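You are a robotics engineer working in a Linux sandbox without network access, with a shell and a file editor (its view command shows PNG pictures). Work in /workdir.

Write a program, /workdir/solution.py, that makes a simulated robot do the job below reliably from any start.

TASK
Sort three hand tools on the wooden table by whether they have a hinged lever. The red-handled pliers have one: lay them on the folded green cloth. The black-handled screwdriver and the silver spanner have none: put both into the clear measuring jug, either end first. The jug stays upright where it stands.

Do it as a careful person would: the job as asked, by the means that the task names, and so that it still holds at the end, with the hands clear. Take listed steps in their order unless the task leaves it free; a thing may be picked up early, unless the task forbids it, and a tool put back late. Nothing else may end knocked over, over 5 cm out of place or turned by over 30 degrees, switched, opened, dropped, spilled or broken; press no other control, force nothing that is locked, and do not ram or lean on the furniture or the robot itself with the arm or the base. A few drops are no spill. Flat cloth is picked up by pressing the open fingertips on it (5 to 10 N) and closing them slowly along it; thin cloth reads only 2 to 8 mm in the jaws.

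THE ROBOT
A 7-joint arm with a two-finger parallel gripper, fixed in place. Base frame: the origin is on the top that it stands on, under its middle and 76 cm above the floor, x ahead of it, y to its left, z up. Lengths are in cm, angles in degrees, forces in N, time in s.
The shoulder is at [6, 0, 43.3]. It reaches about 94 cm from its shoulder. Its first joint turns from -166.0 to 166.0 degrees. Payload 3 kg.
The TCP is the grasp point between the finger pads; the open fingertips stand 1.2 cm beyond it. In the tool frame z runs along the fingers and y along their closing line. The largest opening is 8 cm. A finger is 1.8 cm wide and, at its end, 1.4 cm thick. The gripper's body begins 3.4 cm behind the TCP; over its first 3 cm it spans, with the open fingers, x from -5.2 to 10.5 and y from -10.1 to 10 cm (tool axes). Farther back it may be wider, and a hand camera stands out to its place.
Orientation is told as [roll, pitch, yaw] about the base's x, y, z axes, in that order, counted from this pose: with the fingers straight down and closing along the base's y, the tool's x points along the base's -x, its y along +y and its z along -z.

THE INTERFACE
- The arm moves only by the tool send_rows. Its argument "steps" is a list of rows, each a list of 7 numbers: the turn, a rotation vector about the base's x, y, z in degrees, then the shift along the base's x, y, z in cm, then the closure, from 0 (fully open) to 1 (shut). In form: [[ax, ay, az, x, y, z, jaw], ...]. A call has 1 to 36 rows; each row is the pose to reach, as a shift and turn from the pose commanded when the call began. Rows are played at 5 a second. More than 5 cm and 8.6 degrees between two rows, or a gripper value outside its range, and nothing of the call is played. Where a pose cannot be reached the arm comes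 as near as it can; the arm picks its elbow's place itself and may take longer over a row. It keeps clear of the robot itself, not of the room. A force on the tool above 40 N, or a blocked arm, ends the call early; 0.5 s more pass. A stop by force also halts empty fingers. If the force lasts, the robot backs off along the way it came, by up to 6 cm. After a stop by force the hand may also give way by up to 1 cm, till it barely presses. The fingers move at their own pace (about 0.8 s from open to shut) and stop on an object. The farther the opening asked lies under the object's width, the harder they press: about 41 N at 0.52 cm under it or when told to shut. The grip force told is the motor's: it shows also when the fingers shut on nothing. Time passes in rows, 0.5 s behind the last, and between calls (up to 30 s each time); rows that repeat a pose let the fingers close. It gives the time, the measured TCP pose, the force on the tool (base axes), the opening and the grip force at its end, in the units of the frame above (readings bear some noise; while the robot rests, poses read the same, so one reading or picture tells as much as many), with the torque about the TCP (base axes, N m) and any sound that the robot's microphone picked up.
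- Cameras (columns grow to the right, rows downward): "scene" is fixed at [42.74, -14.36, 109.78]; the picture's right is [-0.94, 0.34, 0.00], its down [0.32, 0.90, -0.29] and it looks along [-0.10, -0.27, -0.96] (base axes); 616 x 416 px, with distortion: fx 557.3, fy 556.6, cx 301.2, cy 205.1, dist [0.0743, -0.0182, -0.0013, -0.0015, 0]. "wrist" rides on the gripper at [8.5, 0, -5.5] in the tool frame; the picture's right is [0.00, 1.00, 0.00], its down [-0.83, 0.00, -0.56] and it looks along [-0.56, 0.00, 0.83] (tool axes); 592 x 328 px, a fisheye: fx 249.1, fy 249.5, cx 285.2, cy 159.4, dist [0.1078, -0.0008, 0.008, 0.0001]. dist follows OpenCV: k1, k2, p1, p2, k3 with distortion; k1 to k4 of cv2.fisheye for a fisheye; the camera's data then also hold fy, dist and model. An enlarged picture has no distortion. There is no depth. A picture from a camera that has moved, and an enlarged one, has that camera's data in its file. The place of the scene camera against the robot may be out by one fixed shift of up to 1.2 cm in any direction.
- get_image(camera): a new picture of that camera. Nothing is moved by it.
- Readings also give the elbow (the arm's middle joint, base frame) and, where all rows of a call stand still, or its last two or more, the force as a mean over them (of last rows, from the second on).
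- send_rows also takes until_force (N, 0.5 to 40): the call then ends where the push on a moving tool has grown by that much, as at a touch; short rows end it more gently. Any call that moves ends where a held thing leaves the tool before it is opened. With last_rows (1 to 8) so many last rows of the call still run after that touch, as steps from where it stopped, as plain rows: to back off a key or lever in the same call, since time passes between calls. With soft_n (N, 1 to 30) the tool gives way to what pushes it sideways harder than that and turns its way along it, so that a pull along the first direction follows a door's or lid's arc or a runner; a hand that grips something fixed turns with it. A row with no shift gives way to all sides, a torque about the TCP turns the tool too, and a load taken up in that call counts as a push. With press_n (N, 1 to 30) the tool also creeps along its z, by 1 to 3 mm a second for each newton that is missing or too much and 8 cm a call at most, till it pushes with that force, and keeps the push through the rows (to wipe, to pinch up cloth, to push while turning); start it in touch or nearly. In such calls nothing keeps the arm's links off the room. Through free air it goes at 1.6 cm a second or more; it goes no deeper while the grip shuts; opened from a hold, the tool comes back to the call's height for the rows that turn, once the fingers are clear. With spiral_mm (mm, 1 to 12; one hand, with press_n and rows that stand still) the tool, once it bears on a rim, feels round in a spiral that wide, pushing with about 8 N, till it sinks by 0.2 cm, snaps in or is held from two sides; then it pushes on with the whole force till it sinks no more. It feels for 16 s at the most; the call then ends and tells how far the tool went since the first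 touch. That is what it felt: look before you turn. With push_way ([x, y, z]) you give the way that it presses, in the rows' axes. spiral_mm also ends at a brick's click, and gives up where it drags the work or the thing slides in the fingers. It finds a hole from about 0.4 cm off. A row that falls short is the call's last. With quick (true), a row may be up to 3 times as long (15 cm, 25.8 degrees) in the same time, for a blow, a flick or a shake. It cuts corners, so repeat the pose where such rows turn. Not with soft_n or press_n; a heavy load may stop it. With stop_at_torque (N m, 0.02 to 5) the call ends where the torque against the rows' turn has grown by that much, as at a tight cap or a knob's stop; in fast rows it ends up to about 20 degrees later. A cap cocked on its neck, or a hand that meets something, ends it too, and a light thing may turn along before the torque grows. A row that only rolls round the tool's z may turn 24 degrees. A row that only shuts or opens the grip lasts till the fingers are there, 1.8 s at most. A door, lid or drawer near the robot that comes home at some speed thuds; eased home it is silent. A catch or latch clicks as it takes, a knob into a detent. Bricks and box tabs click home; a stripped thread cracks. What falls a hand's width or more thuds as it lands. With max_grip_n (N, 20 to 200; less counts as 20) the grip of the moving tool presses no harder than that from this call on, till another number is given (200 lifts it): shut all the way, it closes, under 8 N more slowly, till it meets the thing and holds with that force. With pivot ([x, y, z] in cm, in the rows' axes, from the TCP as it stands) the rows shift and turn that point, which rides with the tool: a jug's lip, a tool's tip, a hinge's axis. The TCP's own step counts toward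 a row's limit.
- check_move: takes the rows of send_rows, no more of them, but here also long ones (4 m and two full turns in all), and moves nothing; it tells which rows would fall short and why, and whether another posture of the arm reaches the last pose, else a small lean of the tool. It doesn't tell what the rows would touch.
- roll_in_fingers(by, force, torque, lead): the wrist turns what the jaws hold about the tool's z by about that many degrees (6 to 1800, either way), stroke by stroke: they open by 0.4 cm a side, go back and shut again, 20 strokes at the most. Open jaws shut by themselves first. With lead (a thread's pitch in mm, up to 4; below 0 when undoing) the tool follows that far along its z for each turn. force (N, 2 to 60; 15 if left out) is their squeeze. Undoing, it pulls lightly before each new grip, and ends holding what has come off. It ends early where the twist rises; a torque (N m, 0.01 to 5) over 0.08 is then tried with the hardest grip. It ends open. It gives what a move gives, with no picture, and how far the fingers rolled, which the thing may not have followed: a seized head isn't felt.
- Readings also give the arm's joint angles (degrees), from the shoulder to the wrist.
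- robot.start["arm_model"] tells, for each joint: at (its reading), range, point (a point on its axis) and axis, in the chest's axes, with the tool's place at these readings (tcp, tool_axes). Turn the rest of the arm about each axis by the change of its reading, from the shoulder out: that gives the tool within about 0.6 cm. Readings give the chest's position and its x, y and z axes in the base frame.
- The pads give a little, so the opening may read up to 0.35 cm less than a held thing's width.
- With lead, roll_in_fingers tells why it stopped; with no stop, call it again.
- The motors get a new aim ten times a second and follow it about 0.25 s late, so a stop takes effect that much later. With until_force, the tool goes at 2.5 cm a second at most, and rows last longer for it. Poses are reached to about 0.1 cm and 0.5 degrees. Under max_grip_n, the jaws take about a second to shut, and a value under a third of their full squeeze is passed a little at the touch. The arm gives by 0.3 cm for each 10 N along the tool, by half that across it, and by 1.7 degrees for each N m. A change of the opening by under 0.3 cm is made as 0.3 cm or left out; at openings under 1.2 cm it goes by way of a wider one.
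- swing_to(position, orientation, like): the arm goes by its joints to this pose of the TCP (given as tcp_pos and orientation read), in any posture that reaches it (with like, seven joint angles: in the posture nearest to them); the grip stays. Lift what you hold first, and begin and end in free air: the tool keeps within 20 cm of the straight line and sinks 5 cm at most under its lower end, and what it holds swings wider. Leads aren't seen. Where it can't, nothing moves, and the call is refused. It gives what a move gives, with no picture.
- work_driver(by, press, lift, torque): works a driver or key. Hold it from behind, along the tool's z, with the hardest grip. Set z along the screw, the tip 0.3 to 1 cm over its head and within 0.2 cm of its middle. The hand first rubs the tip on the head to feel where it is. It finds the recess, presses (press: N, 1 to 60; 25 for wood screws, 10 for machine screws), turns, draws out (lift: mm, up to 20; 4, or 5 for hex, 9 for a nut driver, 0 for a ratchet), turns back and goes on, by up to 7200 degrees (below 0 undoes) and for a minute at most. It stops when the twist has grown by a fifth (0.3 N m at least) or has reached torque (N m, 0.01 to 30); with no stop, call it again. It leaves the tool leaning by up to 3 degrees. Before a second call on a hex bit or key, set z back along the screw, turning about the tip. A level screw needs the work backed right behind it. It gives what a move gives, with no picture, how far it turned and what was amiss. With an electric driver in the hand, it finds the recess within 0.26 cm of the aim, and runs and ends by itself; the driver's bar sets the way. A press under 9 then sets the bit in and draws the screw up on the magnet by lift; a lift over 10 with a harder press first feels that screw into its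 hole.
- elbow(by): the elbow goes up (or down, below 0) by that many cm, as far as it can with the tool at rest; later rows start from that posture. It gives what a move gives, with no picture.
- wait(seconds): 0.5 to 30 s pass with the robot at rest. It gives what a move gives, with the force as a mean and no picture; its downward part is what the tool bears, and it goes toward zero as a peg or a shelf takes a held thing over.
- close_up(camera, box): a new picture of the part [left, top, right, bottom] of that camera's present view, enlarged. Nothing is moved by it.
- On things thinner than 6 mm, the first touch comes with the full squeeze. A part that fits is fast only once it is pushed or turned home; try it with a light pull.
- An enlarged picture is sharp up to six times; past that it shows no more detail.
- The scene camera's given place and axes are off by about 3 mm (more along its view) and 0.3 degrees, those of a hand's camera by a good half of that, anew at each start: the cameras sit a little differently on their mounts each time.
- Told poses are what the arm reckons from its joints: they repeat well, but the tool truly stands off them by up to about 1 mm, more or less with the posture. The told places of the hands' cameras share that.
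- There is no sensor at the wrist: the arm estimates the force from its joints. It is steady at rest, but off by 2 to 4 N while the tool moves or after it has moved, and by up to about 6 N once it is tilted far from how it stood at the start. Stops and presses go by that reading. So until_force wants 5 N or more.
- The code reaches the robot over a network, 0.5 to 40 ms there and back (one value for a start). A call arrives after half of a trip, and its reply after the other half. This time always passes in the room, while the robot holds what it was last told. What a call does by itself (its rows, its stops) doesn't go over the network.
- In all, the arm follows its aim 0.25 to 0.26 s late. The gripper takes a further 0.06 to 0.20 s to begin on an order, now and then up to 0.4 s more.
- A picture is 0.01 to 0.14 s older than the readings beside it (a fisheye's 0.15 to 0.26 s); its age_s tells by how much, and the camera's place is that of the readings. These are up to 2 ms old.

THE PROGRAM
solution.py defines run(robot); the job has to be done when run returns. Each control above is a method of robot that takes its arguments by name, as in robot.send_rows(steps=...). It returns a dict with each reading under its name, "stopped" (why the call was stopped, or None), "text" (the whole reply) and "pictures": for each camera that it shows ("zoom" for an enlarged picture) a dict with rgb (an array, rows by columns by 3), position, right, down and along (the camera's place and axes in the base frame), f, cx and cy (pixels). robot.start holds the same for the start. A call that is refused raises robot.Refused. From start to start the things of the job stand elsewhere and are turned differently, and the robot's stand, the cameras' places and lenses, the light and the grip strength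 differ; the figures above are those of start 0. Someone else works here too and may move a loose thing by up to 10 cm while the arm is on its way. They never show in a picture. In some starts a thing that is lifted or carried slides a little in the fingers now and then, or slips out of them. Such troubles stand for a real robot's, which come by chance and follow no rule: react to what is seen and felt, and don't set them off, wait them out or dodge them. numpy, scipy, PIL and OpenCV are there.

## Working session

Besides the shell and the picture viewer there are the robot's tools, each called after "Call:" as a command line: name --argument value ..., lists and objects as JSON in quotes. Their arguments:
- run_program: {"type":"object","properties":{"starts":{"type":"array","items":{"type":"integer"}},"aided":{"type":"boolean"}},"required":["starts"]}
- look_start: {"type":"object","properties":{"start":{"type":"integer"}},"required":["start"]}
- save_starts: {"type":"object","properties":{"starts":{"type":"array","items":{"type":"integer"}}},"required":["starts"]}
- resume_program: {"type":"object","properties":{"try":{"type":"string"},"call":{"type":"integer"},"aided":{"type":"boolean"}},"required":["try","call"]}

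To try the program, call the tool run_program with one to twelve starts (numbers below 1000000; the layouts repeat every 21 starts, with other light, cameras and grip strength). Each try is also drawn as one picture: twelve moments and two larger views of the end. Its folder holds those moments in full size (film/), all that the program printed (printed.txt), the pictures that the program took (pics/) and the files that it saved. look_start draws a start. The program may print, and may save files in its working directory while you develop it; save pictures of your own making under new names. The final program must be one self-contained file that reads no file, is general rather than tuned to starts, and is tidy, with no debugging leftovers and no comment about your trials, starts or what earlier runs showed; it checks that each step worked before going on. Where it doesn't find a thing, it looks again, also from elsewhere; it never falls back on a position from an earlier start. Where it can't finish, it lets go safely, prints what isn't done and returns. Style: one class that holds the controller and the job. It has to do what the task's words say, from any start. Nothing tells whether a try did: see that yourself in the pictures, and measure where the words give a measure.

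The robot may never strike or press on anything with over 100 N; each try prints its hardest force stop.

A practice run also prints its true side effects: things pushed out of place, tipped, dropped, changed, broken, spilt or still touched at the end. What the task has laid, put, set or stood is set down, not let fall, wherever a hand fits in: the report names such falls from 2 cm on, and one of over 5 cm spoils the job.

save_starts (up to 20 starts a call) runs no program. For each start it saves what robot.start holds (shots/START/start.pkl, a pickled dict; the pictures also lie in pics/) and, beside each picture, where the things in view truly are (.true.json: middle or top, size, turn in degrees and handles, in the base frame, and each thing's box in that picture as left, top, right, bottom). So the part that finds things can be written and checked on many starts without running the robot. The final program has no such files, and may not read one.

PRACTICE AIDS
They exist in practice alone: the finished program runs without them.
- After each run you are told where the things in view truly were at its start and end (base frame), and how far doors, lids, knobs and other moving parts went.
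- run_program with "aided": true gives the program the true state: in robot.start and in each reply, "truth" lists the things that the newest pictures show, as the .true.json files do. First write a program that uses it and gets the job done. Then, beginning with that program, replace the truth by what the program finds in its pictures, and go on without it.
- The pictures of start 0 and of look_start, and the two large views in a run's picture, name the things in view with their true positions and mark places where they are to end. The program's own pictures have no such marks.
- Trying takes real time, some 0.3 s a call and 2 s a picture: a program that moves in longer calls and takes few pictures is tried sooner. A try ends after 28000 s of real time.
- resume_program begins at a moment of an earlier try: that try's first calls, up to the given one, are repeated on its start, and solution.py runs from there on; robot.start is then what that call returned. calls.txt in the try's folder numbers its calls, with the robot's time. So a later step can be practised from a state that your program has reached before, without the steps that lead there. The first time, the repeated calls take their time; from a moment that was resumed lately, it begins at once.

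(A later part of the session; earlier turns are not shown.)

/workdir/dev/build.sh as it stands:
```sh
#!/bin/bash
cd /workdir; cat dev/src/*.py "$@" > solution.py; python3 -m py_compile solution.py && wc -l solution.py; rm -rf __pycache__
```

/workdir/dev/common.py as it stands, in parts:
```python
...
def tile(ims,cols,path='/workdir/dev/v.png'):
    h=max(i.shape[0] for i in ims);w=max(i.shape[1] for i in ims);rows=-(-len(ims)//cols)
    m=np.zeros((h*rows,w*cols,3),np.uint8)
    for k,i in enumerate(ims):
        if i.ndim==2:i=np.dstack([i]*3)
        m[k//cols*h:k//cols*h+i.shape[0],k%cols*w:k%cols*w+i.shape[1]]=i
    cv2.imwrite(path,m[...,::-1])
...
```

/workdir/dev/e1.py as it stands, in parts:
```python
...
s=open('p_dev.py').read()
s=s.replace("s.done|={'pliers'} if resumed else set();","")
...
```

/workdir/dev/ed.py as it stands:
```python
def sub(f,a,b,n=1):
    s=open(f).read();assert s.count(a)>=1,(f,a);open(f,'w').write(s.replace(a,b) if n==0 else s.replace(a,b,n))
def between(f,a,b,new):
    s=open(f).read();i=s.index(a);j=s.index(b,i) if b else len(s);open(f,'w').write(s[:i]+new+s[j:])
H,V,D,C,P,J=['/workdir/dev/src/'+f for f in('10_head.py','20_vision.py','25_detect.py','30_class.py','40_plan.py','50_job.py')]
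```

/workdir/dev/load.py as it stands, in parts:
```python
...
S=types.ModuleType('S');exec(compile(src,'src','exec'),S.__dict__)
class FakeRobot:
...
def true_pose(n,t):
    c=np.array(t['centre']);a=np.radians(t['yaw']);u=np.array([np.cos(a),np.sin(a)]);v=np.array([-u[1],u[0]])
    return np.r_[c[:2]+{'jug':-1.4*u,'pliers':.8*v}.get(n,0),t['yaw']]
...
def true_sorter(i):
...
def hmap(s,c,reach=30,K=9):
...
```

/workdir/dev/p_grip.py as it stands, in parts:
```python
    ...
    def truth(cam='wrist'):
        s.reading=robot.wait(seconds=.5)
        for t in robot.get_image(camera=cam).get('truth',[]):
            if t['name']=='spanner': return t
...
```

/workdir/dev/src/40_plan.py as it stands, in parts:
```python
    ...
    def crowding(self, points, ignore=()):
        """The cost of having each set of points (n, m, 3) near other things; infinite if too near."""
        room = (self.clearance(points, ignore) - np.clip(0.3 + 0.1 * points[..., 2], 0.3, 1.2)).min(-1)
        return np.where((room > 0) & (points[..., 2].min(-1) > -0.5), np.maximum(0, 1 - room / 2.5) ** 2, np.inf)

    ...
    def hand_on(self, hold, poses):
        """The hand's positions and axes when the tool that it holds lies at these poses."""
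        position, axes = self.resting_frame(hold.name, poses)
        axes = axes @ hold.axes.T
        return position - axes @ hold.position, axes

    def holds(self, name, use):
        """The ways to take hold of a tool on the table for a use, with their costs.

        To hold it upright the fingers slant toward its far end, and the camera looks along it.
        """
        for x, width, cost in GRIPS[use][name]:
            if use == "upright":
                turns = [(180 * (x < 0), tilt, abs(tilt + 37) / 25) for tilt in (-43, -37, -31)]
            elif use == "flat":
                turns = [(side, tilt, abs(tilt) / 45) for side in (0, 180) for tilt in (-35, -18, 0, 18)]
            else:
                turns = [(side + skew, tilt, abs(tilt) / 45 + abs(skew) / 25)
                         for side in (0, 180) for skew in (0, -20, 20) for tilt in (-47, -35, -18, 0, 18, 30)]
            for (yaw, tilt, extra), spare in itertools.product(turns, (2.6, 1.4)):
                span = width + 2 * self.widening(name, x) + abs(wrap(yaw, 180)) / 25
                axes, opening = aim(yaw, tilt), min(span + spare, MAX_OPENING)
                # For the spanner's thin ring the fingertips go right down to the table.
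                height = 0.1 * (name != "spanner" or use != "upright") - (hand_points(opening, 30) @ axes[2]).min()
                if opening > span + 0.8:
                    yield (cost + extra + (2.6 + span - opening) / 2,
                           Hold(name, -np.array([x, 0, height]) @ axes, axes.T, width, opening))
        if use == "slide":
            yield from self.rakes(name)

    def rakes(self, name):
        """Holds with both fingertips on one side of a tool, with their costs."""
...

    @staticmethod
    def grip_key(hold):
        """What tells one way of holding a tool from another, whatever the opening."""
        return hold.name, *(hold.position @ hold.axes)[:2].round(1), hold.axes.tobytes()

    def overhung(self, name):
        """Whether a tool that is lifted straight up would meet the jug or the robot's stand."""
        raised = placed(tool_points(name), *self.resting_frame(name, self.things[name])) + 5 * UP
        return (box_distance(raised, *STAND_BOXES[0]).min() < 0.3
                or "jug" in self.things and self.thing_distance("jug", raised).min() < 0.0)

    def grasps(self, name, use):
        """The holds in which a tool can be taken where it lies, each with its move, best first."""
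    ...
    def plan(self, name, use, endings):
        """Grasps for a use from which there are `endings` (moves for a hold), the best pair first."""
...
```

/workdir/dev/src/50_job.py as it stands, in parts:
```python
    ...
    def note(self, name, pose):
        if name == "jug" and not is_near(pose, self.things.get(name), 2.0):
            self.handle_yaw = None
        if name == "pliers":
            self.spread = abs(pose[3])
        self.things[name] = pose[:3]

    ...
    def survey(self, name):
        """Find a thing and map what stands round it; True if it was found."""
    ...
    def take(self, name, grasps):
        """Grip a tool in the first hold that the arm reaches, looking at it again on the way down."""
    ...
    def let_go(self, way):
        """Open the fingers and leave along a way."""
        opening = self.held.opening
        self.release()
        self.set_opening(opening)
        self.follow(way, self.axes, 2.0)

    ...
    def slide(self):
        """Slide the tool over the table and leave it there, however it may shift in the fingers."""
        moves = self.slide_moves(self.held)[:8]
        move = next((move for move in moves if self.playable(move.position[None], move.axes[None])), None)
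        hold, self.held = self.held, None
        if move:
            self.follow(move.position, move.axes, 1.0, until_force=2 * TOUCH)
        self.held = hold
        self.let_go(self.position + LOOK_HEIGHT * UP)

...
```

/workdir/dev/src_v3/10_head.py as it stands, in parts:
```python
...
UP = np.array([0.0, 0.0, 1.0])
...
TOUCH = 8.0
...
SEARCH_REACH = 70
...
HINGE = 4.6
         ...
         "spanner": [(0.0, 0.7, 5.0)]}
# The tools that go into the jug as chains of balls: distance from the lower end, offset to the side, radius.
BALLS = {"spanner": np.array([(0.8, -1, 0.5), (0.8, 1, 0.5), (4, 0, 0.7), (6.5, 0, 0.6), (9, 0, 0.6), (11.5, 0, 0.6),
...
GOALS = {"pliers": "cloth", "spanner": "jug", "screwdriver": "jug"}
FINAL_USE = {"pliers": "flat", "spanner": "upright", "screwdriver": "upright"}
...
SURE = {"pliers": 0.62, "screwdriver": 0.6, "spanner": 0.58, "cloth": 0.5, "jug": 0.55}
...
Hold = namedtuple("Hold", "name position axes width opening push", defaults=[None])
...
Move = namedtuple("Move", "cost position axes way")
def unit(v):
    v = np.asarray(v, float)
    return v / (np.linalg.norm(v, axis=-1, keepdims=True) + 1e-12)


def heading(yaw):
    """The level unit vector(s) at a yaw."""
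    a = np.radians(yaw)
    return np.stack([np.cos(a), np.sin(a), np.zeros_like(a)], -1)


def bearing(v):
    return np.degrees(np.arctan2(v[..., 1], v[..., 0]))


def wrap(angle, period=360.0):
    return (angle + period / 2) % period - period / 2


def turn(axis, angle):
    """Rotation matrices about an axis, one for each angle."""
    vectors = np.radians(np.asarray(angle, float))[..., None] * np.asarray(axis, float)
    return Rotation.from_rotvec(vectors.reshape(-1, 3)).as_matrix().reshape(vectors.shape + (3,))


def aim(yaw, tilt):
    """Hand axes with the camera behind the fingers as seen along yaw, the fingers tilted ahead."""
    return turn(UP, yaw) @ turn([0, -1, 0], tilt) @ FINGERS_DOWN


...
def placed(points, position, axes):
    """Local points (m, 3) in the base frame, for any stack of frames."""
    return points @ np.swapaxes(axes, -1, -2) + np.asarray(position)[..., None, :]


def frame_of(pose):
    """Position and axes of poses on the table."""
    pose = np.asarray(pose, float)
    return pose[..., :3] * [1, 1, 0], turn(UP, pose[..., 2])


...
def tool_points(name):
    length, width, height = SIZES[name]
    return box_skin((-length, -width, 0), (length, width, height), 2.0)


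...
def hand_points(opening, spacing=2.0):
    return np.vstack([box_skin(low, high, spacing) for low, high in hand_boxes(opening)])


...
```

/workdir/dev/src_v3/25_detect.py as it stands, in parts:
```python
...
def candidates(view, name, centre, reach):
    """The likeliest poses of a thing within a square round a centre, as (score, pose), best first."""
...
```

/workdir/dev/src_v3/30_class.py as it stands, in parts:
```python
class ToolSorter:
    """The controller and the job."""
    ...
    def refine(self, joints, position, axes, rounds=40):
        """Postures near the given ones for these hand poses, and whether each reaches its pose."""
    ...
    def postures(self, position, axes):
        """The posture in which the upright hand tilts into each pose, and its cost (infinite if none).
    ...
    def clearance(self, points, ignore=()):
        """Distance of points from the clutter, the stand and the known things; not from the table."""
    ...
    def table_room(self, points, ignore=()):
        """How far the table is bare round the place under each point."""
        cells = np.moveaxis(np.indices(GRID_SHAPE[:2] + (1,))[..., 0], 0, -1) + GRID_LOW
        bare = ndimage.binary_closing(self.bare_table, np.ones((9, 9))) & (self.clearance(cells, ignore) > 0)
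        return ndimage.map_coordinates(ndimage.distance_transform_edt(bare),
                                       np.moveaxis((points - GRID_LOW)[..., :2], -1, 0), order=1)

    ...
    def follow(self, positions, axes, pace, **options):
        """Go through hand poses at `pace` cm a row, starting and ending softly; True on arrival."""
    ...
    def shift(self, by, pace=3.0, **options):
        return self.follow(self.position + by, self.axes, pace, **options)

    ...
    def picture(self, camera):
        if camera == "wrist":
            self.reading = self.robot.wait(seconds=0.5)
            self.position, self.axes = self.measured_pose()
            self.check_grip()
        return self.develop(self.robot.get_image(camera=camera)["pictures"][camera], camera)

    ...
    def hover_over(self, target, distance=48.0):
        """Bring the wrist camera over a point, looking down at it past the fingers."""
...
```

```bash
cd /workdir/dev; cat t_jm.py; echo -----; cat t_plan.py; nproc
```

```text
from load import *
import time,warnings;warnings.simplefilter('ignore')
np.set_printoptions(suppress=True,precision=1,linewidth=200)
for i in map(int,sys.argv[1:]):
    s=true_sorter(i);j=s.things['jug'];s.things={'jug':j};b=S.bearing(j*[1,1,0]-s.shoulder)
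    print('layout',i,'r %.0f'%np.linalg.norm((j-s.shoulder)[:2]),'handle rel %.0f'%S.wrap(j[2]-b))
    for n,o,top in(('spanner',None,0),('screwdriver','spanner',(5.6,15.8)),('spanner','screwdriver',(5,17.6))):
        H=[h for c,h in s.holds(n,'upright') if abs(c-{'spanner':0,'screwdriver':.2}[n])<.01][0];out=[];t0=time.time()
        for y in(range(0,360,45) if o else [0]):
            s.jug_contents={o:top[0]*S.heading(b+y)+top[1]*S.UP} if o else {}
            m=s.jug_moves(H)
            if m:
                tip=m[0].position+m[0].axes@s.lower_end(H)[0]-j*[1,1,0];out.append('%.1f/%.1f'%(m[0].cost,tip[2]-.4))
            else: out.append('--')
        print('  ',n[:4],out,'%.1fs'%((time.time()-t0)/len(out)))
-----
from load import *
import time,warnings;warnings.simplefilter('ignore')
np.set_printoptions(precision=0,suppress=True,linewidth=200)
def tl(a): return round(float(np.degrees(np.arctan2(-a[2,0],-a[2,2]))))
for i in (map(int,sys.argv[1:]) if sys.argv[1:] else range(21)):
    s=true_sorter(i);out=f'{i:2d} '
    for n in S.TOOLS:
        t=time.time()
        for k,(use,f) in enumerate([('flat' if n=='pliers' else 'upright',s.final_moves),('flat',s.table_moves),('slide',s.slide_moves)]):
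            G=s.plan(n,use,f)
            if G:
                h,m=G[0];e=f(h)[0];out+=f'| {n[:3]} {["direct","REGRASP","SLIDE"][k]} g{(-h.position@h.axes).round(1)} t{tl(m.axes)} l{np.degrees(np.arcsin(m.axes[2,1])):.0f} c{m.cost:.1f} > c{e.cost:.1f} '+(f'{e.position-m.position}' if k else '');break
        else: out+=f'| {n[:3]} NONE '
        out+=f'{time.time()-t:.0f}s '
        s.things.pop(n)
    print(out,flush=True)
2
```

```bash
cd /workdir/dev; cat > t_syn.py <<'E'
from load import *
import time,warnings;warnings.simplefilter('ignore')
np.set_printoptions(precision=0,suppress=True,linewidth=200)
seed=int(sys.argv[1]);rng=np.random.default_rng(seed);t0=time.time();n=0
def foot(name,pose):
    if name=='jug': return np.vstack([pose*[1,1,0]+5.9*S.heading(np.arange(0,360,30))+S.UP*3,pose*[1,1,0]+np.outer([8,10],S.heading(pose[2]))+S.UP*3])
    return S.placed(S.tool_points(name),*S.frame_of(pose))
while time.time()-t0<520:
    i=int(rng.integers(21));s=true_sorter(i);base=dict(s.things);s.things={};ok=True
    for name in('jug','cloth','pliers','spanner','screwdriver'):
        for _ in range(200):
            p=base[name]+[*rng.uniform(-9,9,2),rng.uniform(0,360)];pts=foot(name,p)
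            r=np.linalg.norm((p-s.shoulder)[:2])
            if r>{'jug':92.5,'cloth':88}.get(name,87) or r<19: continue
            if s.clearance(pts).min()<1.2 or s.table_room(p[None]*[1,1,0])[0]<2: continue
            s.things[name]=p
            if name=='jug': s.handle_yaw=p[2]
            break
        else: ok=False;break
    if not ok: continue
    n+=1;left=list(S.TOOLS);out=[];things=dict(s.things)
    while left:
        for name,use in S.ORDER:
            if name not in left: continue
            grip,f={'deliver':(S.FINAL_USE[name],s.final_moves),'lay aside':('flat',s.table_moves),'slide':('slide',s.slide_moves)}[use]
            G=s.plan(name,grip,f)
            if G:
                h=G[0][0];e=f(h)[0];out.append(name[:2]+':'+use[:3])
                if use=='deliver':
                    left.remove(name);s.things.pop(name)
                    if name!='pliers': s.jug_contents[name]=5.5*S.heading(rng.uniform(0,360))+S.UP*(15.8 if name=='spanner' else 17.4)
                else:
                    c=e.position+e.axes@h.position;s.things[name]=np.r_[c[:2],S.bearing(e.axes@h.axes[:,0])]
                break
        else: break
        if len(out)>10: break
    print(i,'OK  ' if not left else 'FAIL',' '.join(out),left or '',{k:np.r_[v,np.linalg.norm((v-s.shoulder)[:2])].round() for k,v in things.items() if k in left or k in [S.GOALS[x] for x in left]} if left else '',flush=True)
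    if left: pickle.dump((i,things),open(f'/tmp/syn_{seed}_{n}.pkl','wb'))
E
(OMP_NUM_THREADS=1 OPENBLAS_NUM_THREADS=1 python3 t_syn.py 1 > /tmp/s1.txt 2>&1 &  OMP_NUM_THREADS=1 OPENBLAS_NUM_THREADS=1 python3 t_syn.py 2 > /tmp/s2.txt 2>&1; wait); cat /tmp/s1.txt /tmp/s2.txt | grep -c OK; cat /tmp/s1.txt /tmp/s2.txt | grep -v OK | cut -c1-260;  cat /tmp/s1.txt /tmp/s2.txt | grep OK | awk '{print NF-2}' | sort -n | uniq -c
```

```text
161
3 FAIL sp:lay sp:del sc:lay sc:del ['pliers'] {'cloth': array([ 40., -41., 104.,  53.]), 'pliers': array([ 52., -52.,  14.,  69.])}
13 FAIL sc:lay sc:del pl:sli pl:del ['spanner'] {'jug': array([ 51.,  58., -61.,  73.]), 'spanner': array([ 68.,  50., 413.,  80.])}
15 FAIL pl:del sp:lay sp:del ['screwdriver'] {'jug': array([ 65.,  68., 253.,  90.]), 'screwdriver': array([ 24.,  81., 170.,  83.])}
15 FAIL pl:del sp:lay sp:del ['screwdriver'] {'jug': array([ 65.,  69., 128.,  91.]), 'screwdriver': array([ 15.,  86., 176.,  87.])}
7 FAIL pl:del sp:del sc:sli ['screwdriver'] {'jug': array([ 74.,  63., 159.,  92.]), 'screwdriver': array([ 22.,  80., 162.,  82.])}
10 FAIL pl:del sp:lay sp:del ['screwdriver'] {'jug': array([ 72.,  57., 225.,  87.]), 'screwdriver': array([27., 83.,  4., 85.])}
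16 FAIL pl:del sc:lay sc:del ['spanner'] {'jug': array([  78.,   25., -133.,   76.]), 'spanner': array([  91.,   -8., -112.,   85.])}
15 FAIL pl:del sp:lay sp:del ['screwdriver'] {'jug': array([ 50.,  68., 317.,  80.]), 'screwdriver': array([ 21.,  84., 193.,  85.])}
15 FAIL pl:del sp:del ['screwdriver'] {'jug': array([ 49.,  65., 220.,  78.]), 'screwdriver': array([ 26.,  80., -21.,  82.])}
2 FAIL pl:del sp:del ['screwdriver'] {'jug': array([ 89.,   8., 505.,  84.]), 'screwdriver': array([ 72.,  52., 325.,  84.])}
15 FAIL pl:del sp:del ['screwdriver'] {'jug': array([ 66.,  65., 373.,  88.]), 'screwdriver': array([ 19.,  85., -23.,  86.])}
16 FAIL pl:lay pl:lay pl:lay pl:lay pl:lay pl:lay pl:lay pl:lay pl:lay pl:lay pl:lay ['pliers', 'spanner', 'screwdriver'] {'jug': array([ 89.,  37., 112.,  91.]), 'cloth': array([ 86., -36., 232.,  88.]), 'pliers': array([ 70., -16., 261.,  66.]), 'spanner': a
2 FAIL pl:del sp:lay sp:del ['screwdriver'] {'jug': array([ 74.,   8., 270.,  68.]), 'screwdriver': array([ 63.,  56., 140.,  80.])}
16 FAIL pl:del sc:lay sc:del ['spanner'] {'jug': array([ 77.,  30., -20.,  77.]), 'spanner': array([ 89., -15.,  92.,  84.])}
15 FAIL pl:del sp:del ['screwdriver'] {'jug': array([ 57.,  76., 147.,  91.]), 'screwdriver': array([23., 83., -7., 85.])}
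     31 3
     72 4
     46 5
     11 6
      1 7
```

```bash
cd /workdir/dev; cat > t_syn2.py <<'E'
from load import *
import time,warnings;warnings.simplefilter('ignore')
np.set_printoptions(precision=0,suppress=True,linewidth=200)
ims=[]
for f in sorted(glob.glob('/tmp/syn_*.pkl')):
    i,things=pickle.load(open(f,'rb'));s=true_sorter(i);s.things=dict(things);s.handle_yaw=things['jug'][2]
    for n in S.TOOLS:
        if any(s.plan(n,g,e) for g,e in((S.FINAL_USE[n],s.final_moves),('flat',s.table_moves),('slide',s.slide_moves))): continue
        H=list(s.holds(n,'slide'));pose=things[n]
        P,A=map(np.array,zip(*[s.hand_on(h,pose) for c,h in H]))
        cr=np.array([s.crowding(S.placed(S.hand_points(h.opening),p+10*S.UP*[[0],[.5],[1]],a),[n]).max() for (c,h),p,a in zip(H,P,A)])
        j,pc=s.postures(P,A);cl=s.clutter_distance;s.clutter_distance=cl*0+50;j2,pc2=s.postures(P,A);s.clutter_distance=cl
        G=s.grasps(n,'slide')
        print(f[5:-4],i,n,pose,'r',np.linalg.norm((pose-s.shoulder)[:2]).round(),'rel',S.wrap(pose[2]-S.bearing(pose-s.shoulder)).round(),'holds',len(H),'free',np.isfinite(cr).sum(),'reach',np.isfinite(pc2).sum(),'armfree',np.isfinite(pc).sum(),'both',np.isfinite(cr+pc).sum(),'grasps',len(G))
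        occ=s.clutter_distance<0;s.seen_blocked=occ;im,px=hmap(s,pose,22,8);cv2.line(im,px(pose),px(pose+S.unit(s.shoulder*[1,1,0]-pose*[1,1,0])*20),(255,0,0),1);cv2.putText(im,f[5:-4]+' '+n,(4,14),0,.5,(0,0,0));ims.append(im)
tile(ims,5)
E
python3 t_syn2.py
```

```text
syn_1_13 13 spanner [ 68.  50. 413.] r 80.0 rel 14.0 holds 308 free 172 reach 62 armfree 62 both 4 grasps 4
syn_1_15 15 screwdriver [ 24.  81. 170.] r 83.0 rel 92.0 holds 380 free 380 reach 4 armfree 4 both 4 grasps 4
syn_1_23 15 screwdriver [ 15.  86. 176.] r 87.0 rel 92.0 holds 380 free 380 reach 2 armfree 2 both 2 grasps 2
syn_1_47 10 screwdriver [27. 83.  4.] r 85.0 rel -72.0 holds 380 free 380 reach 4 armfree 4 both 4 grasps 4
syn_1_5 3 pliers [ 52. -52.  14.] r 69.0 rel 62.0 holds 184 free 3 reach 78 armfree 78 both 3 grasps 3
syn_1_50 16 spanner [  91.   -8. -112.] r 85.0 rel -106.0 holds 308 free 305 reach 2 armfree 2 both 1 grasps 1
syn_1_56 15 screwdriver [ 21.  84. 193.] r 85.0 rel 113.0 holds 380 free 380 reach 0 armfree 0 both 0 grasps 0
syn_1_66 15 screwdriver [ 26.  80. -21.] r 82.0 rel -97.0 holds 380 free 364 reach 4 armfree 4 both 4 grasps 4
syn_1_78 2 screwdriver [ 72.  52. 325.] r 84.0 rel -73.0 holds 380 free 380 reach 4 armfree 4 both 4 grasps 4
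syn_2_19 15 screwdriver [ 19.  85. -23.] r 86.0 rel -104.0 holds 380 free 380 reach 0 armfree 0 both 0 grasps 0
syn_2_20 16 spanner [90. -6. 79.] r 85.0 rel 83.0 holds 308 free 304 reach 4 armfree 4 both 4 grasps 4
syn_2_39 2 screwdriver [ 63.  56. 140.] r 80.0 rel 95.0 holds 380 free 380 reach 6 armfree 6 both 6 grasps 6
syn_2_43 16 spanner [ 89. -15.  92.] r 84.0 rel 102.0 holds 308 free 308 reach 4 armfree 4 both 4 grasps 4
syn_2_65 15 screwdriver [23. 83. -7.] r 85.0 rel -85.0 holds 380 free 380 reach 4 armfree 4 both 4 grasps 4
```

View /workdir/dev/v.png

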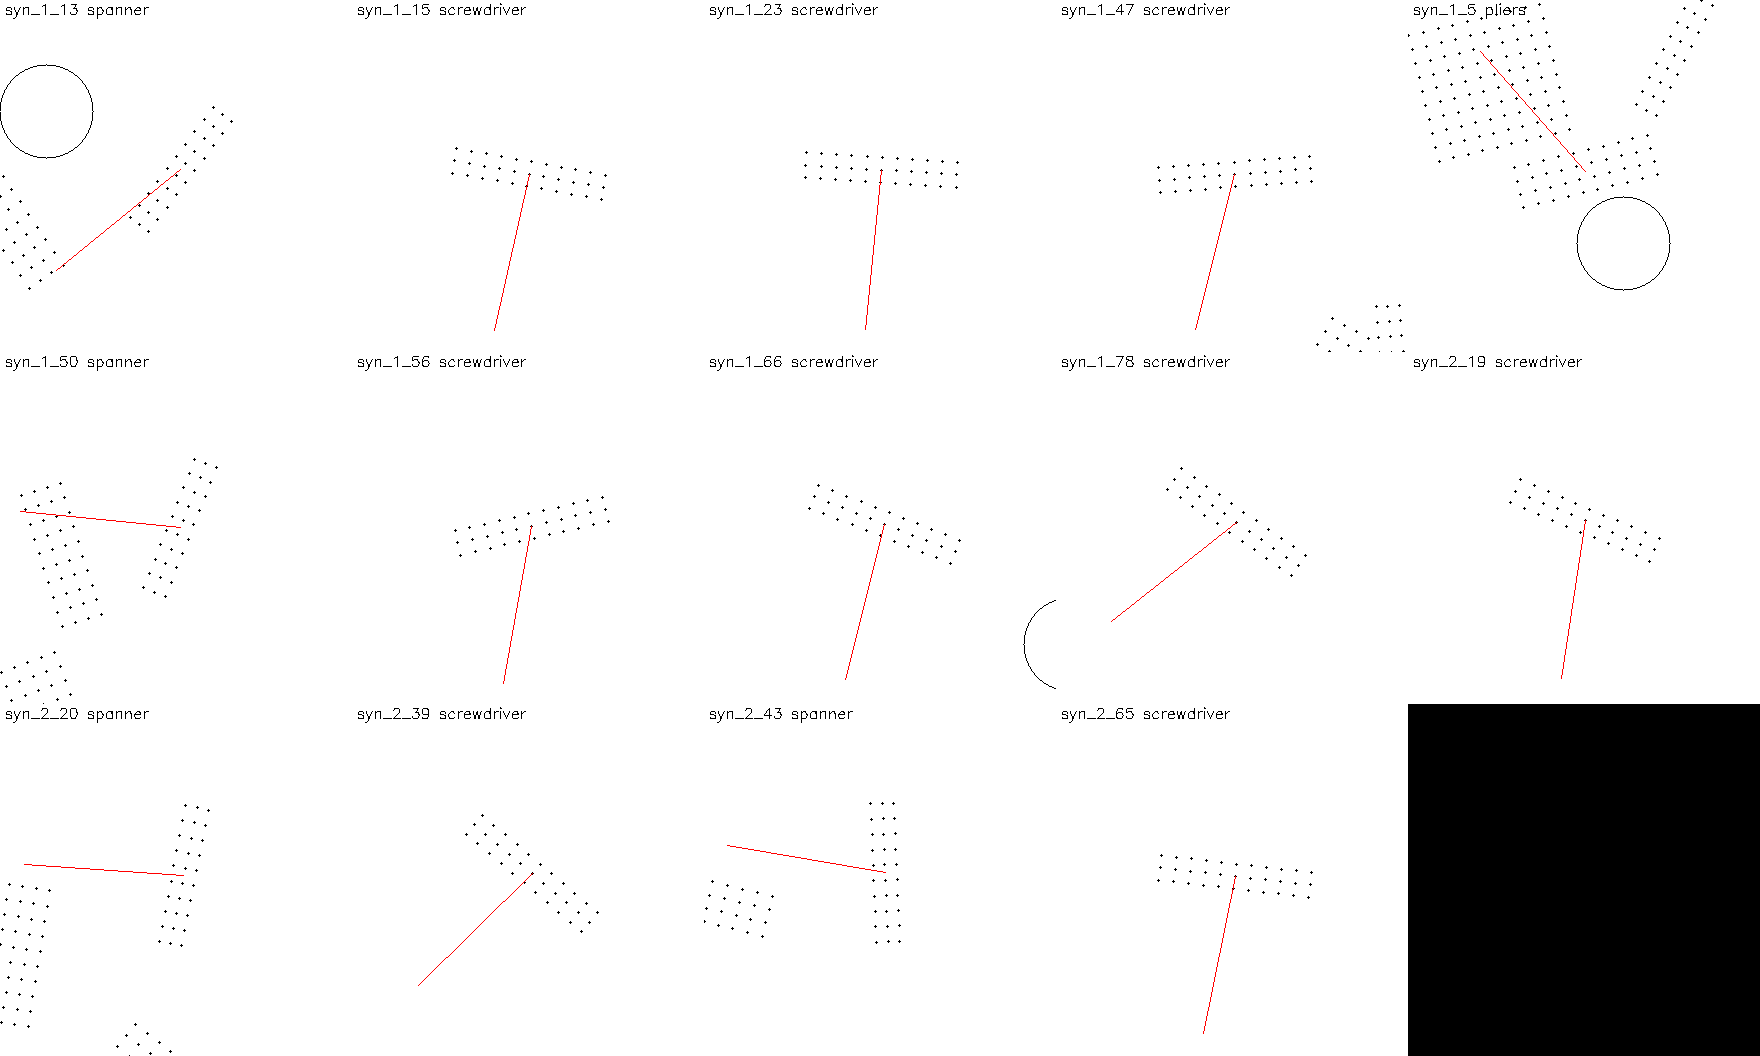

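```bash
cd /workdir/dev; cat > t_rch.py <<'E'
from load import *
import warnings;warnings.simplefilter('ignore')
np.set_printoptions(precision=1,suppress=True,linewidth=200)
s=S.ToolSorter(FakeRobot(0));rs=np.arange(70,92,.25)
for z in(1.6,3.5):
  for tilt in(0,20,28,35,47,55,65,-28,-35,-47,-55,-65):
    out=[]
    for off in(0,30,45,60,90):
        a=S.aim(off+(180 if tilt<0 else 0),tilt);P=s.shoulder*[1,1,0]+rs[:,None]*[1,0,0]+z*S.UP;j,c=s.postures(P,np.tile(a,(len(rs),1,1)))
        j2,ok=s.refine(j,P,np.tile(a,(len(rs),1,1)))
        out.append('%5.1f/%5.1f'%(rs[np.isfinite(c)].max(initial=0),rs[ok].max(initial=0)))
    pts=S.hand_points(0,.4)@a.T;f=S.hand_points(0,.4)[:,2]>-1
    print('z',z,'tilt',tilt,out,'lowest finger %.2f body %.2f'%(pts[f,2].min(),pts[~f&(S.hand_points(0,.4)[:,2]<-3.3),2].min()))
print(s.low_limits,s.high_limits,s.model['range'].T)
R=[]
for i in range(21):
    t={k:true_pose(k,x) for k,x in truth(i).items()};R.append([np.linalg.norm((t[k]-s.shoulder)[:2]) for k in('pliers','spanner','screwdriver','cloth','jug')])
print(np.sort(R,0)[::-1][:8].T)
E
python3 t_rch.py
```

```text
z 1.6 tilt 0 [' 77.5/ 77.5', ' 77.5/ 77.5', ' 77.5/ 77.5', ' 77.5/ 77.5', ' 77.5/ 77.5'] lowest finger -1.20 body 3.40
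z 1.6 tilt 20 [' 82.5/ 82.5', ' 81.8/ 81.8', ' 81.0/ 81.0', ' 80.0/ 80.0', ' 77.0/ 77.0'] lowest finger -1.44 body 1.23
z 1.6 tilt 28 [' 83.5/ 83.5', ' 82.8/ 82.8', ' 81.8/ 81.8', ' 80.5/ 80.5', ' 76.2/ 76.2'] lowest finger -1.48 body -0.27
z 1.6 tilt 35 [' 83.8/ 83.8', ' 83.2/ 83.2', ' 82.2/ 82.2', ' 80.5/ 80.5', ' 75.8/ 75.8'] lowest finger -1.50 body -1.57
z 1.6 tilt 47 [' 82.8/ 82.8', ' 83.5/ 83.5', ' 82.5/ 82.5', ' 80.5/ 80.5', ' 74.0/ 74.0'] lowest finger -1.48 body -3.82
z 1.6 tilt 55 ['  0.0/ 80.8', ' 83.2/ 83.2', ' 82.5/ 82.5', ' 80.0/ 80.0', ' 72.5/ 72.5'] lowest finger -1.43 body -5.45
z 1.6 tilt 65 ['  0.0/  0.0', ' 83.2/ 83.2', ' 82.0/ 82.0', ' 79.2/ 79.2', ' 70.5/ 70.5'] lowest finger -1.32 body -7.35
z 1.6 tilt -28 [' 83.5/ 83.5', '  0.0/ 80.0', '  0.0/ 70.5', ' 80.5/ 80.5', ' 76.2/ 76.2'] lowest finger -1.48 body 1.62
z 1.6 tilt -35 [' 83.8/ 83.8', '  0.0/ 79.0', '  0.0/  0.0', ' 80.5/ 80.5', ' 75.8/ 75.8'] lowest finger -1.50 body 0.79
z 1.6 tilt -47 [' 82.8/ 82.8', ' 70.5/ 75.0', '  0.0/  0.0', ' 80.5/ 80.5', ' 74.0/ 74.0'] lowest finger -1.48 body -0.67
z 1.6 tilt -55 ['  0.0/ 80.8', '  0.0/ 72.8', '  0.0/  0.0', ' 80.0/ 80.0', ' 72.5/ 72.5'] lowest finger -1.43 body -1.62
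z 1.6 tilt -65 ['  0.0/  0.0', '  0.0/  0.0', '  0.0/  0.0', ' 79.2/ 79.2', ' 70.5/ 70.5'] lowest finger -1.32 body -2.77
z 3.5 tilt 0 [' 78.0/ 78.0', ' 78.0/ 78.0', ' 78.0/ 78.0', ' 78.0/ 78.0', ' 78.0/ 78.0'] lowest finger -1.20 body 3.40
z 3.5 tilt 20 [' 83.2/ 83.2', ' 82.5/ 82.5', ' 81.8/ 81.8', ' 80.5/ 80.5', ' 77.5/ 77.5'] lowest finger -1.44 body 1.23
z 3.5 tilt 28 [' 84.5/ 84.5', ' 83.8/ 83.8', ' 82.8/ 82.8', ' 81.0/ 81.0', ' 77.0/ 77.0'] lowest finger -1.48 body -0.27
z 3.5 tilt 35 [' 84.8/ 84.8', ' 84.2/ 84.2', ' 83.2/ 83.2', ' 81.5/ 81.5', ' 76.2/ 76.2'] lowest finger -1.50 body -1.57
z 3.5 tilt 47 [' 84.2/ 84.2', ' 84.5/ 84.5', ' 83.5/ 83.5', ' 81.5/ 81.5', ' 74.8/ 74.8'] lowest finger -1.48 body -3.82
z 3.5 tilt 55 [' 82.8/ 82.8', ' 84.5/ 84.5', ' 83.5/ 83.5', ' 81.0/ 81.0', ' 73.5/ 73.5'] lowest finger -1.43 body -5.45
z 3.5 tilt 65 ['  0.0/  0.0', ' 84.5/ 84.5', ' 83.2/ 83.2', ' 80.2/ 80.2', ' 71.5/ 71.5'] lowest finger -1.32 body -7.35
z 3.5 tilt -28 [' 84.5/ 84.5', '  0.0/ 81.0', '  0.0/ 71.2', ' 81.0/ 81.0', ' 77.0/ 77.0'] lowest finger -1.48 body 1.62
z 3.5 tilt -35 [' 84.8/ 84.8', '  0.0/ 80.2', '  0.0/  0.0', ' 81.5/ 81.5', ' 76.2/ 76.2'] lowest finger -1.50 body 0.79
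z 3.5 tilt -47 [' 84.2/ 84.2', ' 70.8/ 76.8', '  0.0/  0.0', ' 81.5/ 81.5', ' 74.8/ 74.8'] lowest finger -1.48 body -0.67
z 3.5 tilt -55 [' 82.8/ 82.8', ' 72.5/ 73.0', '  0.0/  0.0', ' 81.0/ 81.0', ' 73.5/ 73.5'] lowest finger -1.43 body -1.62
z 3.5 tilt -65 ['  0.0/  0.0', '  0.0/  0.0', '  0.0/  0.0', ' 80.2/ 80.2', ' 71.5/ 71.5'] lowest finger -1.32 body -2.77
[-156.  -50. -156.   33. -156.  -25. -201.] [156.  91. 156. 166. 156. 171. 111.] [[-164.  -99. -164.    6. -164.  -33. -209.]
 [ 164.   99.  164.  174.  164.  179.  119.]]
[[84.6 70.4 64.1 64.  63.8 60.7 59.9 57.3]
 [86.2 75.7 75.2 75.2 74.2 73.7 71.  70.3]
 [83.7 79.7 78.7 77.2 77.1 72.7 70.8 68.7]
 [85.3 80.3 42.7 38.8 33.7 33.3 29.2 27.9]
 [91.9 91.7 91.1 90.3 89.7 88.3 86.9 86.7]]
```

```bash
cd /workdir; cat > /tmp/e.py <<'E'
import sys; sys.path.insert(0,'/workdir/dev')
from ed import *
sub(H,'''# The tools that go into the jug as chains''','''# At the very end of the arm's reach, the fingertips press on top of a tool and drag it: (x, height there).
DRAGS = {"pliers": [(4.6, 1.3)], "screwdriver": [(-5.5, 2.75)], "spanner": [(0.0, 0.6), (6.3, 0.7)]}
# The tools that go into the jug as chains''')
sub(P,'''            yield from self.rakes(name)
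''','''            yield from self.rakes(name)
            yield from self.drags(name)
''')
sub(P,'''    @staticmethod
    def grip_key''','''    @staticmethod
    def drags(name):
        """Holds with the shut fingertips pressed on a tool's top, with their costs."""
        for (x, top), yaw, tilt in itertools.product(DRAGS[name], (90, -90), (-33, 28)):
            axes = aim(yaw, tilt)
            edge = axes @ [0.9 * np.sign(-axes[2, 0]), 0, 1.2]
            yield 4.0, Hold(name, (edge - [x, 0, top - 0.25]) @ axes, axes.T, 0.0, 0.0)

    @staticmethod
    def grip_key''')
E
python3 /tmp/e.py; cat > dev/p_drag.py <<'E'


def run(robot):
    import warnings;warnings.simplefilter('ignore')
    np.set_printoptions(precision=2,suppress=True,linewidth=200)
    NAMES={'pliers':'pliers','cross-head screwdriver':'screwdriver','spanner':'spanner'}
    class T(ToolSorter):
        only=None
        def holds(self,name,use):
            if use!='slide': yield from super().holds(name,use);return
            for c,h in self.drags(name):
                if abs(-(h.position@h.axes)[0]-self.only)<.2: yield c,h
        def slide_moves(self,hold):
            start=self.things[hold.name];out=(hold.axes.T@UP)*[1,1,0];way=-unit(turn(UP,start[2])@out)
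            p,a=self.hand_on(hold,(start+6*way)[None]);return [Move(0,p[0],a[0],p+6*UP)]
    s=T(robot)
    def truth():
        r=robot.get_image(camera='wrist');return {NAMES[t['name']]:np.r_[t['centre'],t['yaw']] for t in r['truth'] if t['name'] in NAMES}
    s.shift(UP*max(0.0,48-s.position[2]));view=s.picture('scene')
    for name in SURE:
        f=candidates(view,name,s.middle,SEARCH_REACH)
        if f and f[0][0]>SURE[name]: s.note(name,f[0][1])
    s.survey('jug')
    for name,x in(('spanner',0.0),('spanner',6.3),('screwdriver',-5.5),('screwdriver',-5.5),('pliers',4.6)):
        s.only=x;s.survey(name);g=s.plan(name,'slide',s.slide_moves)
        if not g: print(name,x,'no plan');continue
        a=truth().get(name)
        try:
            s.take(name,g);f0=robot.wait(seconds=.5);p0=s.position.copy();m=s.slide_moves(s.held)[0];h,s.held=s.held,None
            ok=s.follow(m.position,m.axes,1.0,until_force=2*TOUCH);f1=s.reading['ft_force'];d=s.position-p0;s.held=h;s.let_go(s.position+10*UP)
            s.hover_over(frame_of(s.things[name])[0]);b=truth().get(name)
            print(name,x,'tilt',round(np.degrees(np.arcsin(m.axes[2,0]))),'z',f0['tcp_pos'][2],'nom',m.position[2].round(2),'F',f0['ft_force'],f1,ok,'hand',d,'tool',b-a)
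        except RuntimeError as e: print(name,x,e)
E
dev/build.sh dev/p_drag.py
```

```text
1692 solution.py
```

Call:
run_program --starts '[0,12]' --aided true

```text
start 0: the program ran to its end; ended at 259 s after 205 calls; force stops 0; side effects: none; picture: runs/032_start0/film.png
truly, at the start (base frame, cm): pliers middle [30.2, -43.0, 0.8], turned -11.0 degrees; folded cleaning cloth middle [19.1, -17.8, 1.0], turned 118.0 degrees; cross-head screwdriver middle [42.9, -30.7, 1.4], turned 68.0 degrees; measuring jug middle [51.9, -56.3, 7.3], turned 136.0 degrees; spanner middle [59.8, -33.5, 0.4], turned 10.0 degrees
truly, at the end (base frame, cm): pliers middle [31.4, -42.7, 0.8], turned 21.0 degrees; folded cleaning cloth middle [19.1, -17.8, 1.0], turned 118.0 degrees; cross-head screwdriver middle [43.8, -30.0, 1.4], turned 63.0 degrees; measuring jug middle [51.9, -56.3, 7.3], turned 136.0 degrees; spanner middle [58.8, -28.1, 0.4], turned 14.0 degrees
truly, parts that move: filter basket catch turns from 90 (shut) to 0 (open) degrees: 0 at the start, 0 to 0 on the way, 0 at the end; filter basket lid turns from 0 (shut) to 120 (open) degrees: 10.8 at the start, 10.8 to 10.8 on the way, 10.8 at the end; track link turns from 0 (shut) to 50 (open) degrees: -0 at the start, -0 to -0 on the way, -0 at the end; track link turns from 0 (shut) to 50 (open) degrees: -0 at the start, -0 to -0 on the way, -0 at the end; track link turns from 0 (shut) to 50 (open) degrees: 0 at the start, 0 to 0 on the way, 0 at the end; track link turns from 0 (shut) to 50 (open) degrees: -0 at the start, -0 to -0 on the way, -0 at the end; track link turns from 0 (shut) to 50 (open) degrees: 0 at the start, 0 to 0 on the way, 0 at the end; track link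 turns from 0 (shut) to 50 (open) degrees: 0 at the start, 0 to 0 on the way, 0 at the end
spanner 0.0 tilt -28 z 2.2 nom 1.83 F [-0.3, 0.9, -0.2] [-1.4, 1.8, -1.4] True hand [ 1.   -5.9  -0.37] tool [0.1 0.  0.  0. ]
spanner 6.3 tilt -28 z 2.05 nom 1.93 F [-0.5, 0.4, 5.5] [0.6, -2.9, 6.0] True hand [-1.09  5.9   0.  ] tool [-1.1  5.4  0.   4. ]
screwdriver -5.5 tilt 33 z 4.34 nom 4.0 F [-1.2, 0.9, 0.7] [-1.3, -0.4, 0.0] True hand [ 5.62 -2.2  -0.34] tool [ 0.1 -0.1  0.   0. ]
screwdriver -5.5 tilt 33 z 4.31 nom 4.0 F [-1.0, -0.8, -0.7] [-1.2, 0.2, -1.0] True hand [ 5.52 -2.12 -0.33] tool [0. 0. 0. 1.]
pliers 4.6 tilt -28 z 2.55 nom 2.53 F [0.6, -2.0, 2.5] [0.7, -1.2, 2.8] True hand [1.17 5.88 0.  ] tool [ 1.2  0.3  0.  32. ]

start 12: the program ran to its end; ended at 256 s after 202 calls; force stops 0; side effects: none; picture: runs/032_start12/film.png
truly, at the start (base frame, cm): pliers middle [62.2, -10.0, 0.8], turned -173.0 degrees; folded cleaning cloth middle [26.9, -8.2, 1.0], turned -178.0 degrees; cross-head screwdriver middle [67.4, 18.5, 1.4], turned -8.0 degrees; measuring jug middle [92.8, -1.0, 7.3], turned -85.0 degrees; spanner middle [62.8, 4.0, 0.4], turned -85.0 degrees
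truly, at the end (base frame, cm): pliers middle [61.4, -10.2, 0.8], turned -146.0 degrees; folded cleaning cloth middle [26.9, -8.2, 1.0], turned -178.0 degrees; cross-head screwdriver middle [68.1, 22.8, 1.4], turned -9.0 degrees; measuring jug middle [92.8, -1.0, 7.3], turned -85.0 degrees; spanner middle [66.3, 4.0, 0.4], turned -68.0 degrees
truly, parts that move: track link turns from 0 (shut) to 50 (open) degrees: -0 at the start, -0 to -0 on the way, -0 at the end; track link turns from 0 (shut) to 50 (open) degrees: 0 at the start, 0 to 0 on the way, 0 at the end; track link turns from 0 (shut) to 50 (open) degrees: -0 at the start, -0 to -0 on the way, -0 at the end; track link turns from 0 (shut) to 50 (open) degrees: 0 at the start, 0 to 0 on the way, 0 at the end; track link turns from 0 (shut) to 50 (open) degrees: 0 at the start, 0 to 0 on the way, 0 at the end; track link turns from 0 (shut) to 50 (open) degrees: 0 at the start, 0 to 0 on the way, 0 at the end; track link turns from 0 (shut) to 50 (open) degrees: 0 at the start, 0 to 0 on the way, 0 at the end; track link turns from 0 (shut) to 50 (open) degrees: -0 at the start, -0 to -0 on the way, -0 at the end
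spanner 0.0 tilt 33 z 2.21 nom 1.85 F [-2.4, -0.5, 1.6] [-0.7, 0.9, -1.3] True hand [ 5.93  0.47 -0.34] tool [0. 0. 0. 0.]
spanner 6.3 tilt 33 z 2.09 nom 1.95 F [-0.5, -0.5, 3.8] [-1.6, 2.1, 5.3] True hand [5.98 0.44 0.  ] tool [ 3.5  0.   0.  17. ]
screwdriver -5.5 tilt 33 z 4.21 nom 4.0 F [-3.2, -2.5, 4.8] [-3.3, -3.7, 5.4] True hand [0.84 5.94 0.  ] tool [0.9 5.9 0.  0. ]
screwdriver -5.5 tilt -28 z 4.21 nom 3.98 F [-1.6, -1.1, 5.5] [-0.9, 2.0, -0.3] True hand [-0.83 -5.94  0.  ] tool [-0.2 -1.6  0.  -1. ]
pliers 4.6 tilt -28 z 2.58 nom 2.53 F [0.9, -0.4, 1.3] [-0.4, 1.0, 0.4] True hand [ 0.63 -5.97  0.  ] tool [-0.8 -0.2  0.  27. ]
```

```bash
cd /workdir; cat > /tmp/e.py <<'E'
import sys; sys.path.insert(0,'/workdir/dev')
from ed import *
sub(H,'"pliers": [(4.6, 1.3)]','"pliers": [(HINGE, 1.15)]')
sub(J,'''        if move:
            self.follow(move.position''','''        if move:
            self.shift(UP * np.clip(move.position[2] - self.position[2], -0.4, 0.0))
            self.follow(move.position''')
E
python3 /tmp/e.py; cd dev; cat > t_syn3.py <<'E'
from load import *
import time,warnings;warnings.simplefilter('ignore')
np.set_printoptions(precision=0,suppress=True,linewidth=200)
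s=true_sorter(12);s.clutter_distance[:]=50;s.bare_table[:]=True
for n in S.TOOLS:
    row=[]
    for rel in range(0,181,15):
        best=0;kind=''
        for r in np.arange(78,95,1.):
            s.things={n:np.array([s.shoulder[0]+r,0,rel])};G=s.plan(n,'slide',s.slide_moves)
            if not G: break
            best=r;h=G[0][0];kind='R' if h.push is not None else 'D' if h.width==0 else 'G'
        row.append('%d%s'%(best,kind))
    print(n,row,flush=True)
E
timeout 560 python3 t_syn3.py
```

```text
pliers ['90G', '90G', '89G', '87G', '86R', '85R', '84D', '85D', '85G', '87G', '88G', '89G', '89G']
spanner ['91G', '91G', '90G', '88G', '85G', '83D', '83D', '85D', '86G', '88G', '89G', '90G', '91G']
screwdriver ['91G', '91G', '90G', '88G', '87D', '86D', '84D', '82G', '86G', '88G', '90G', '91G', '91G']
```

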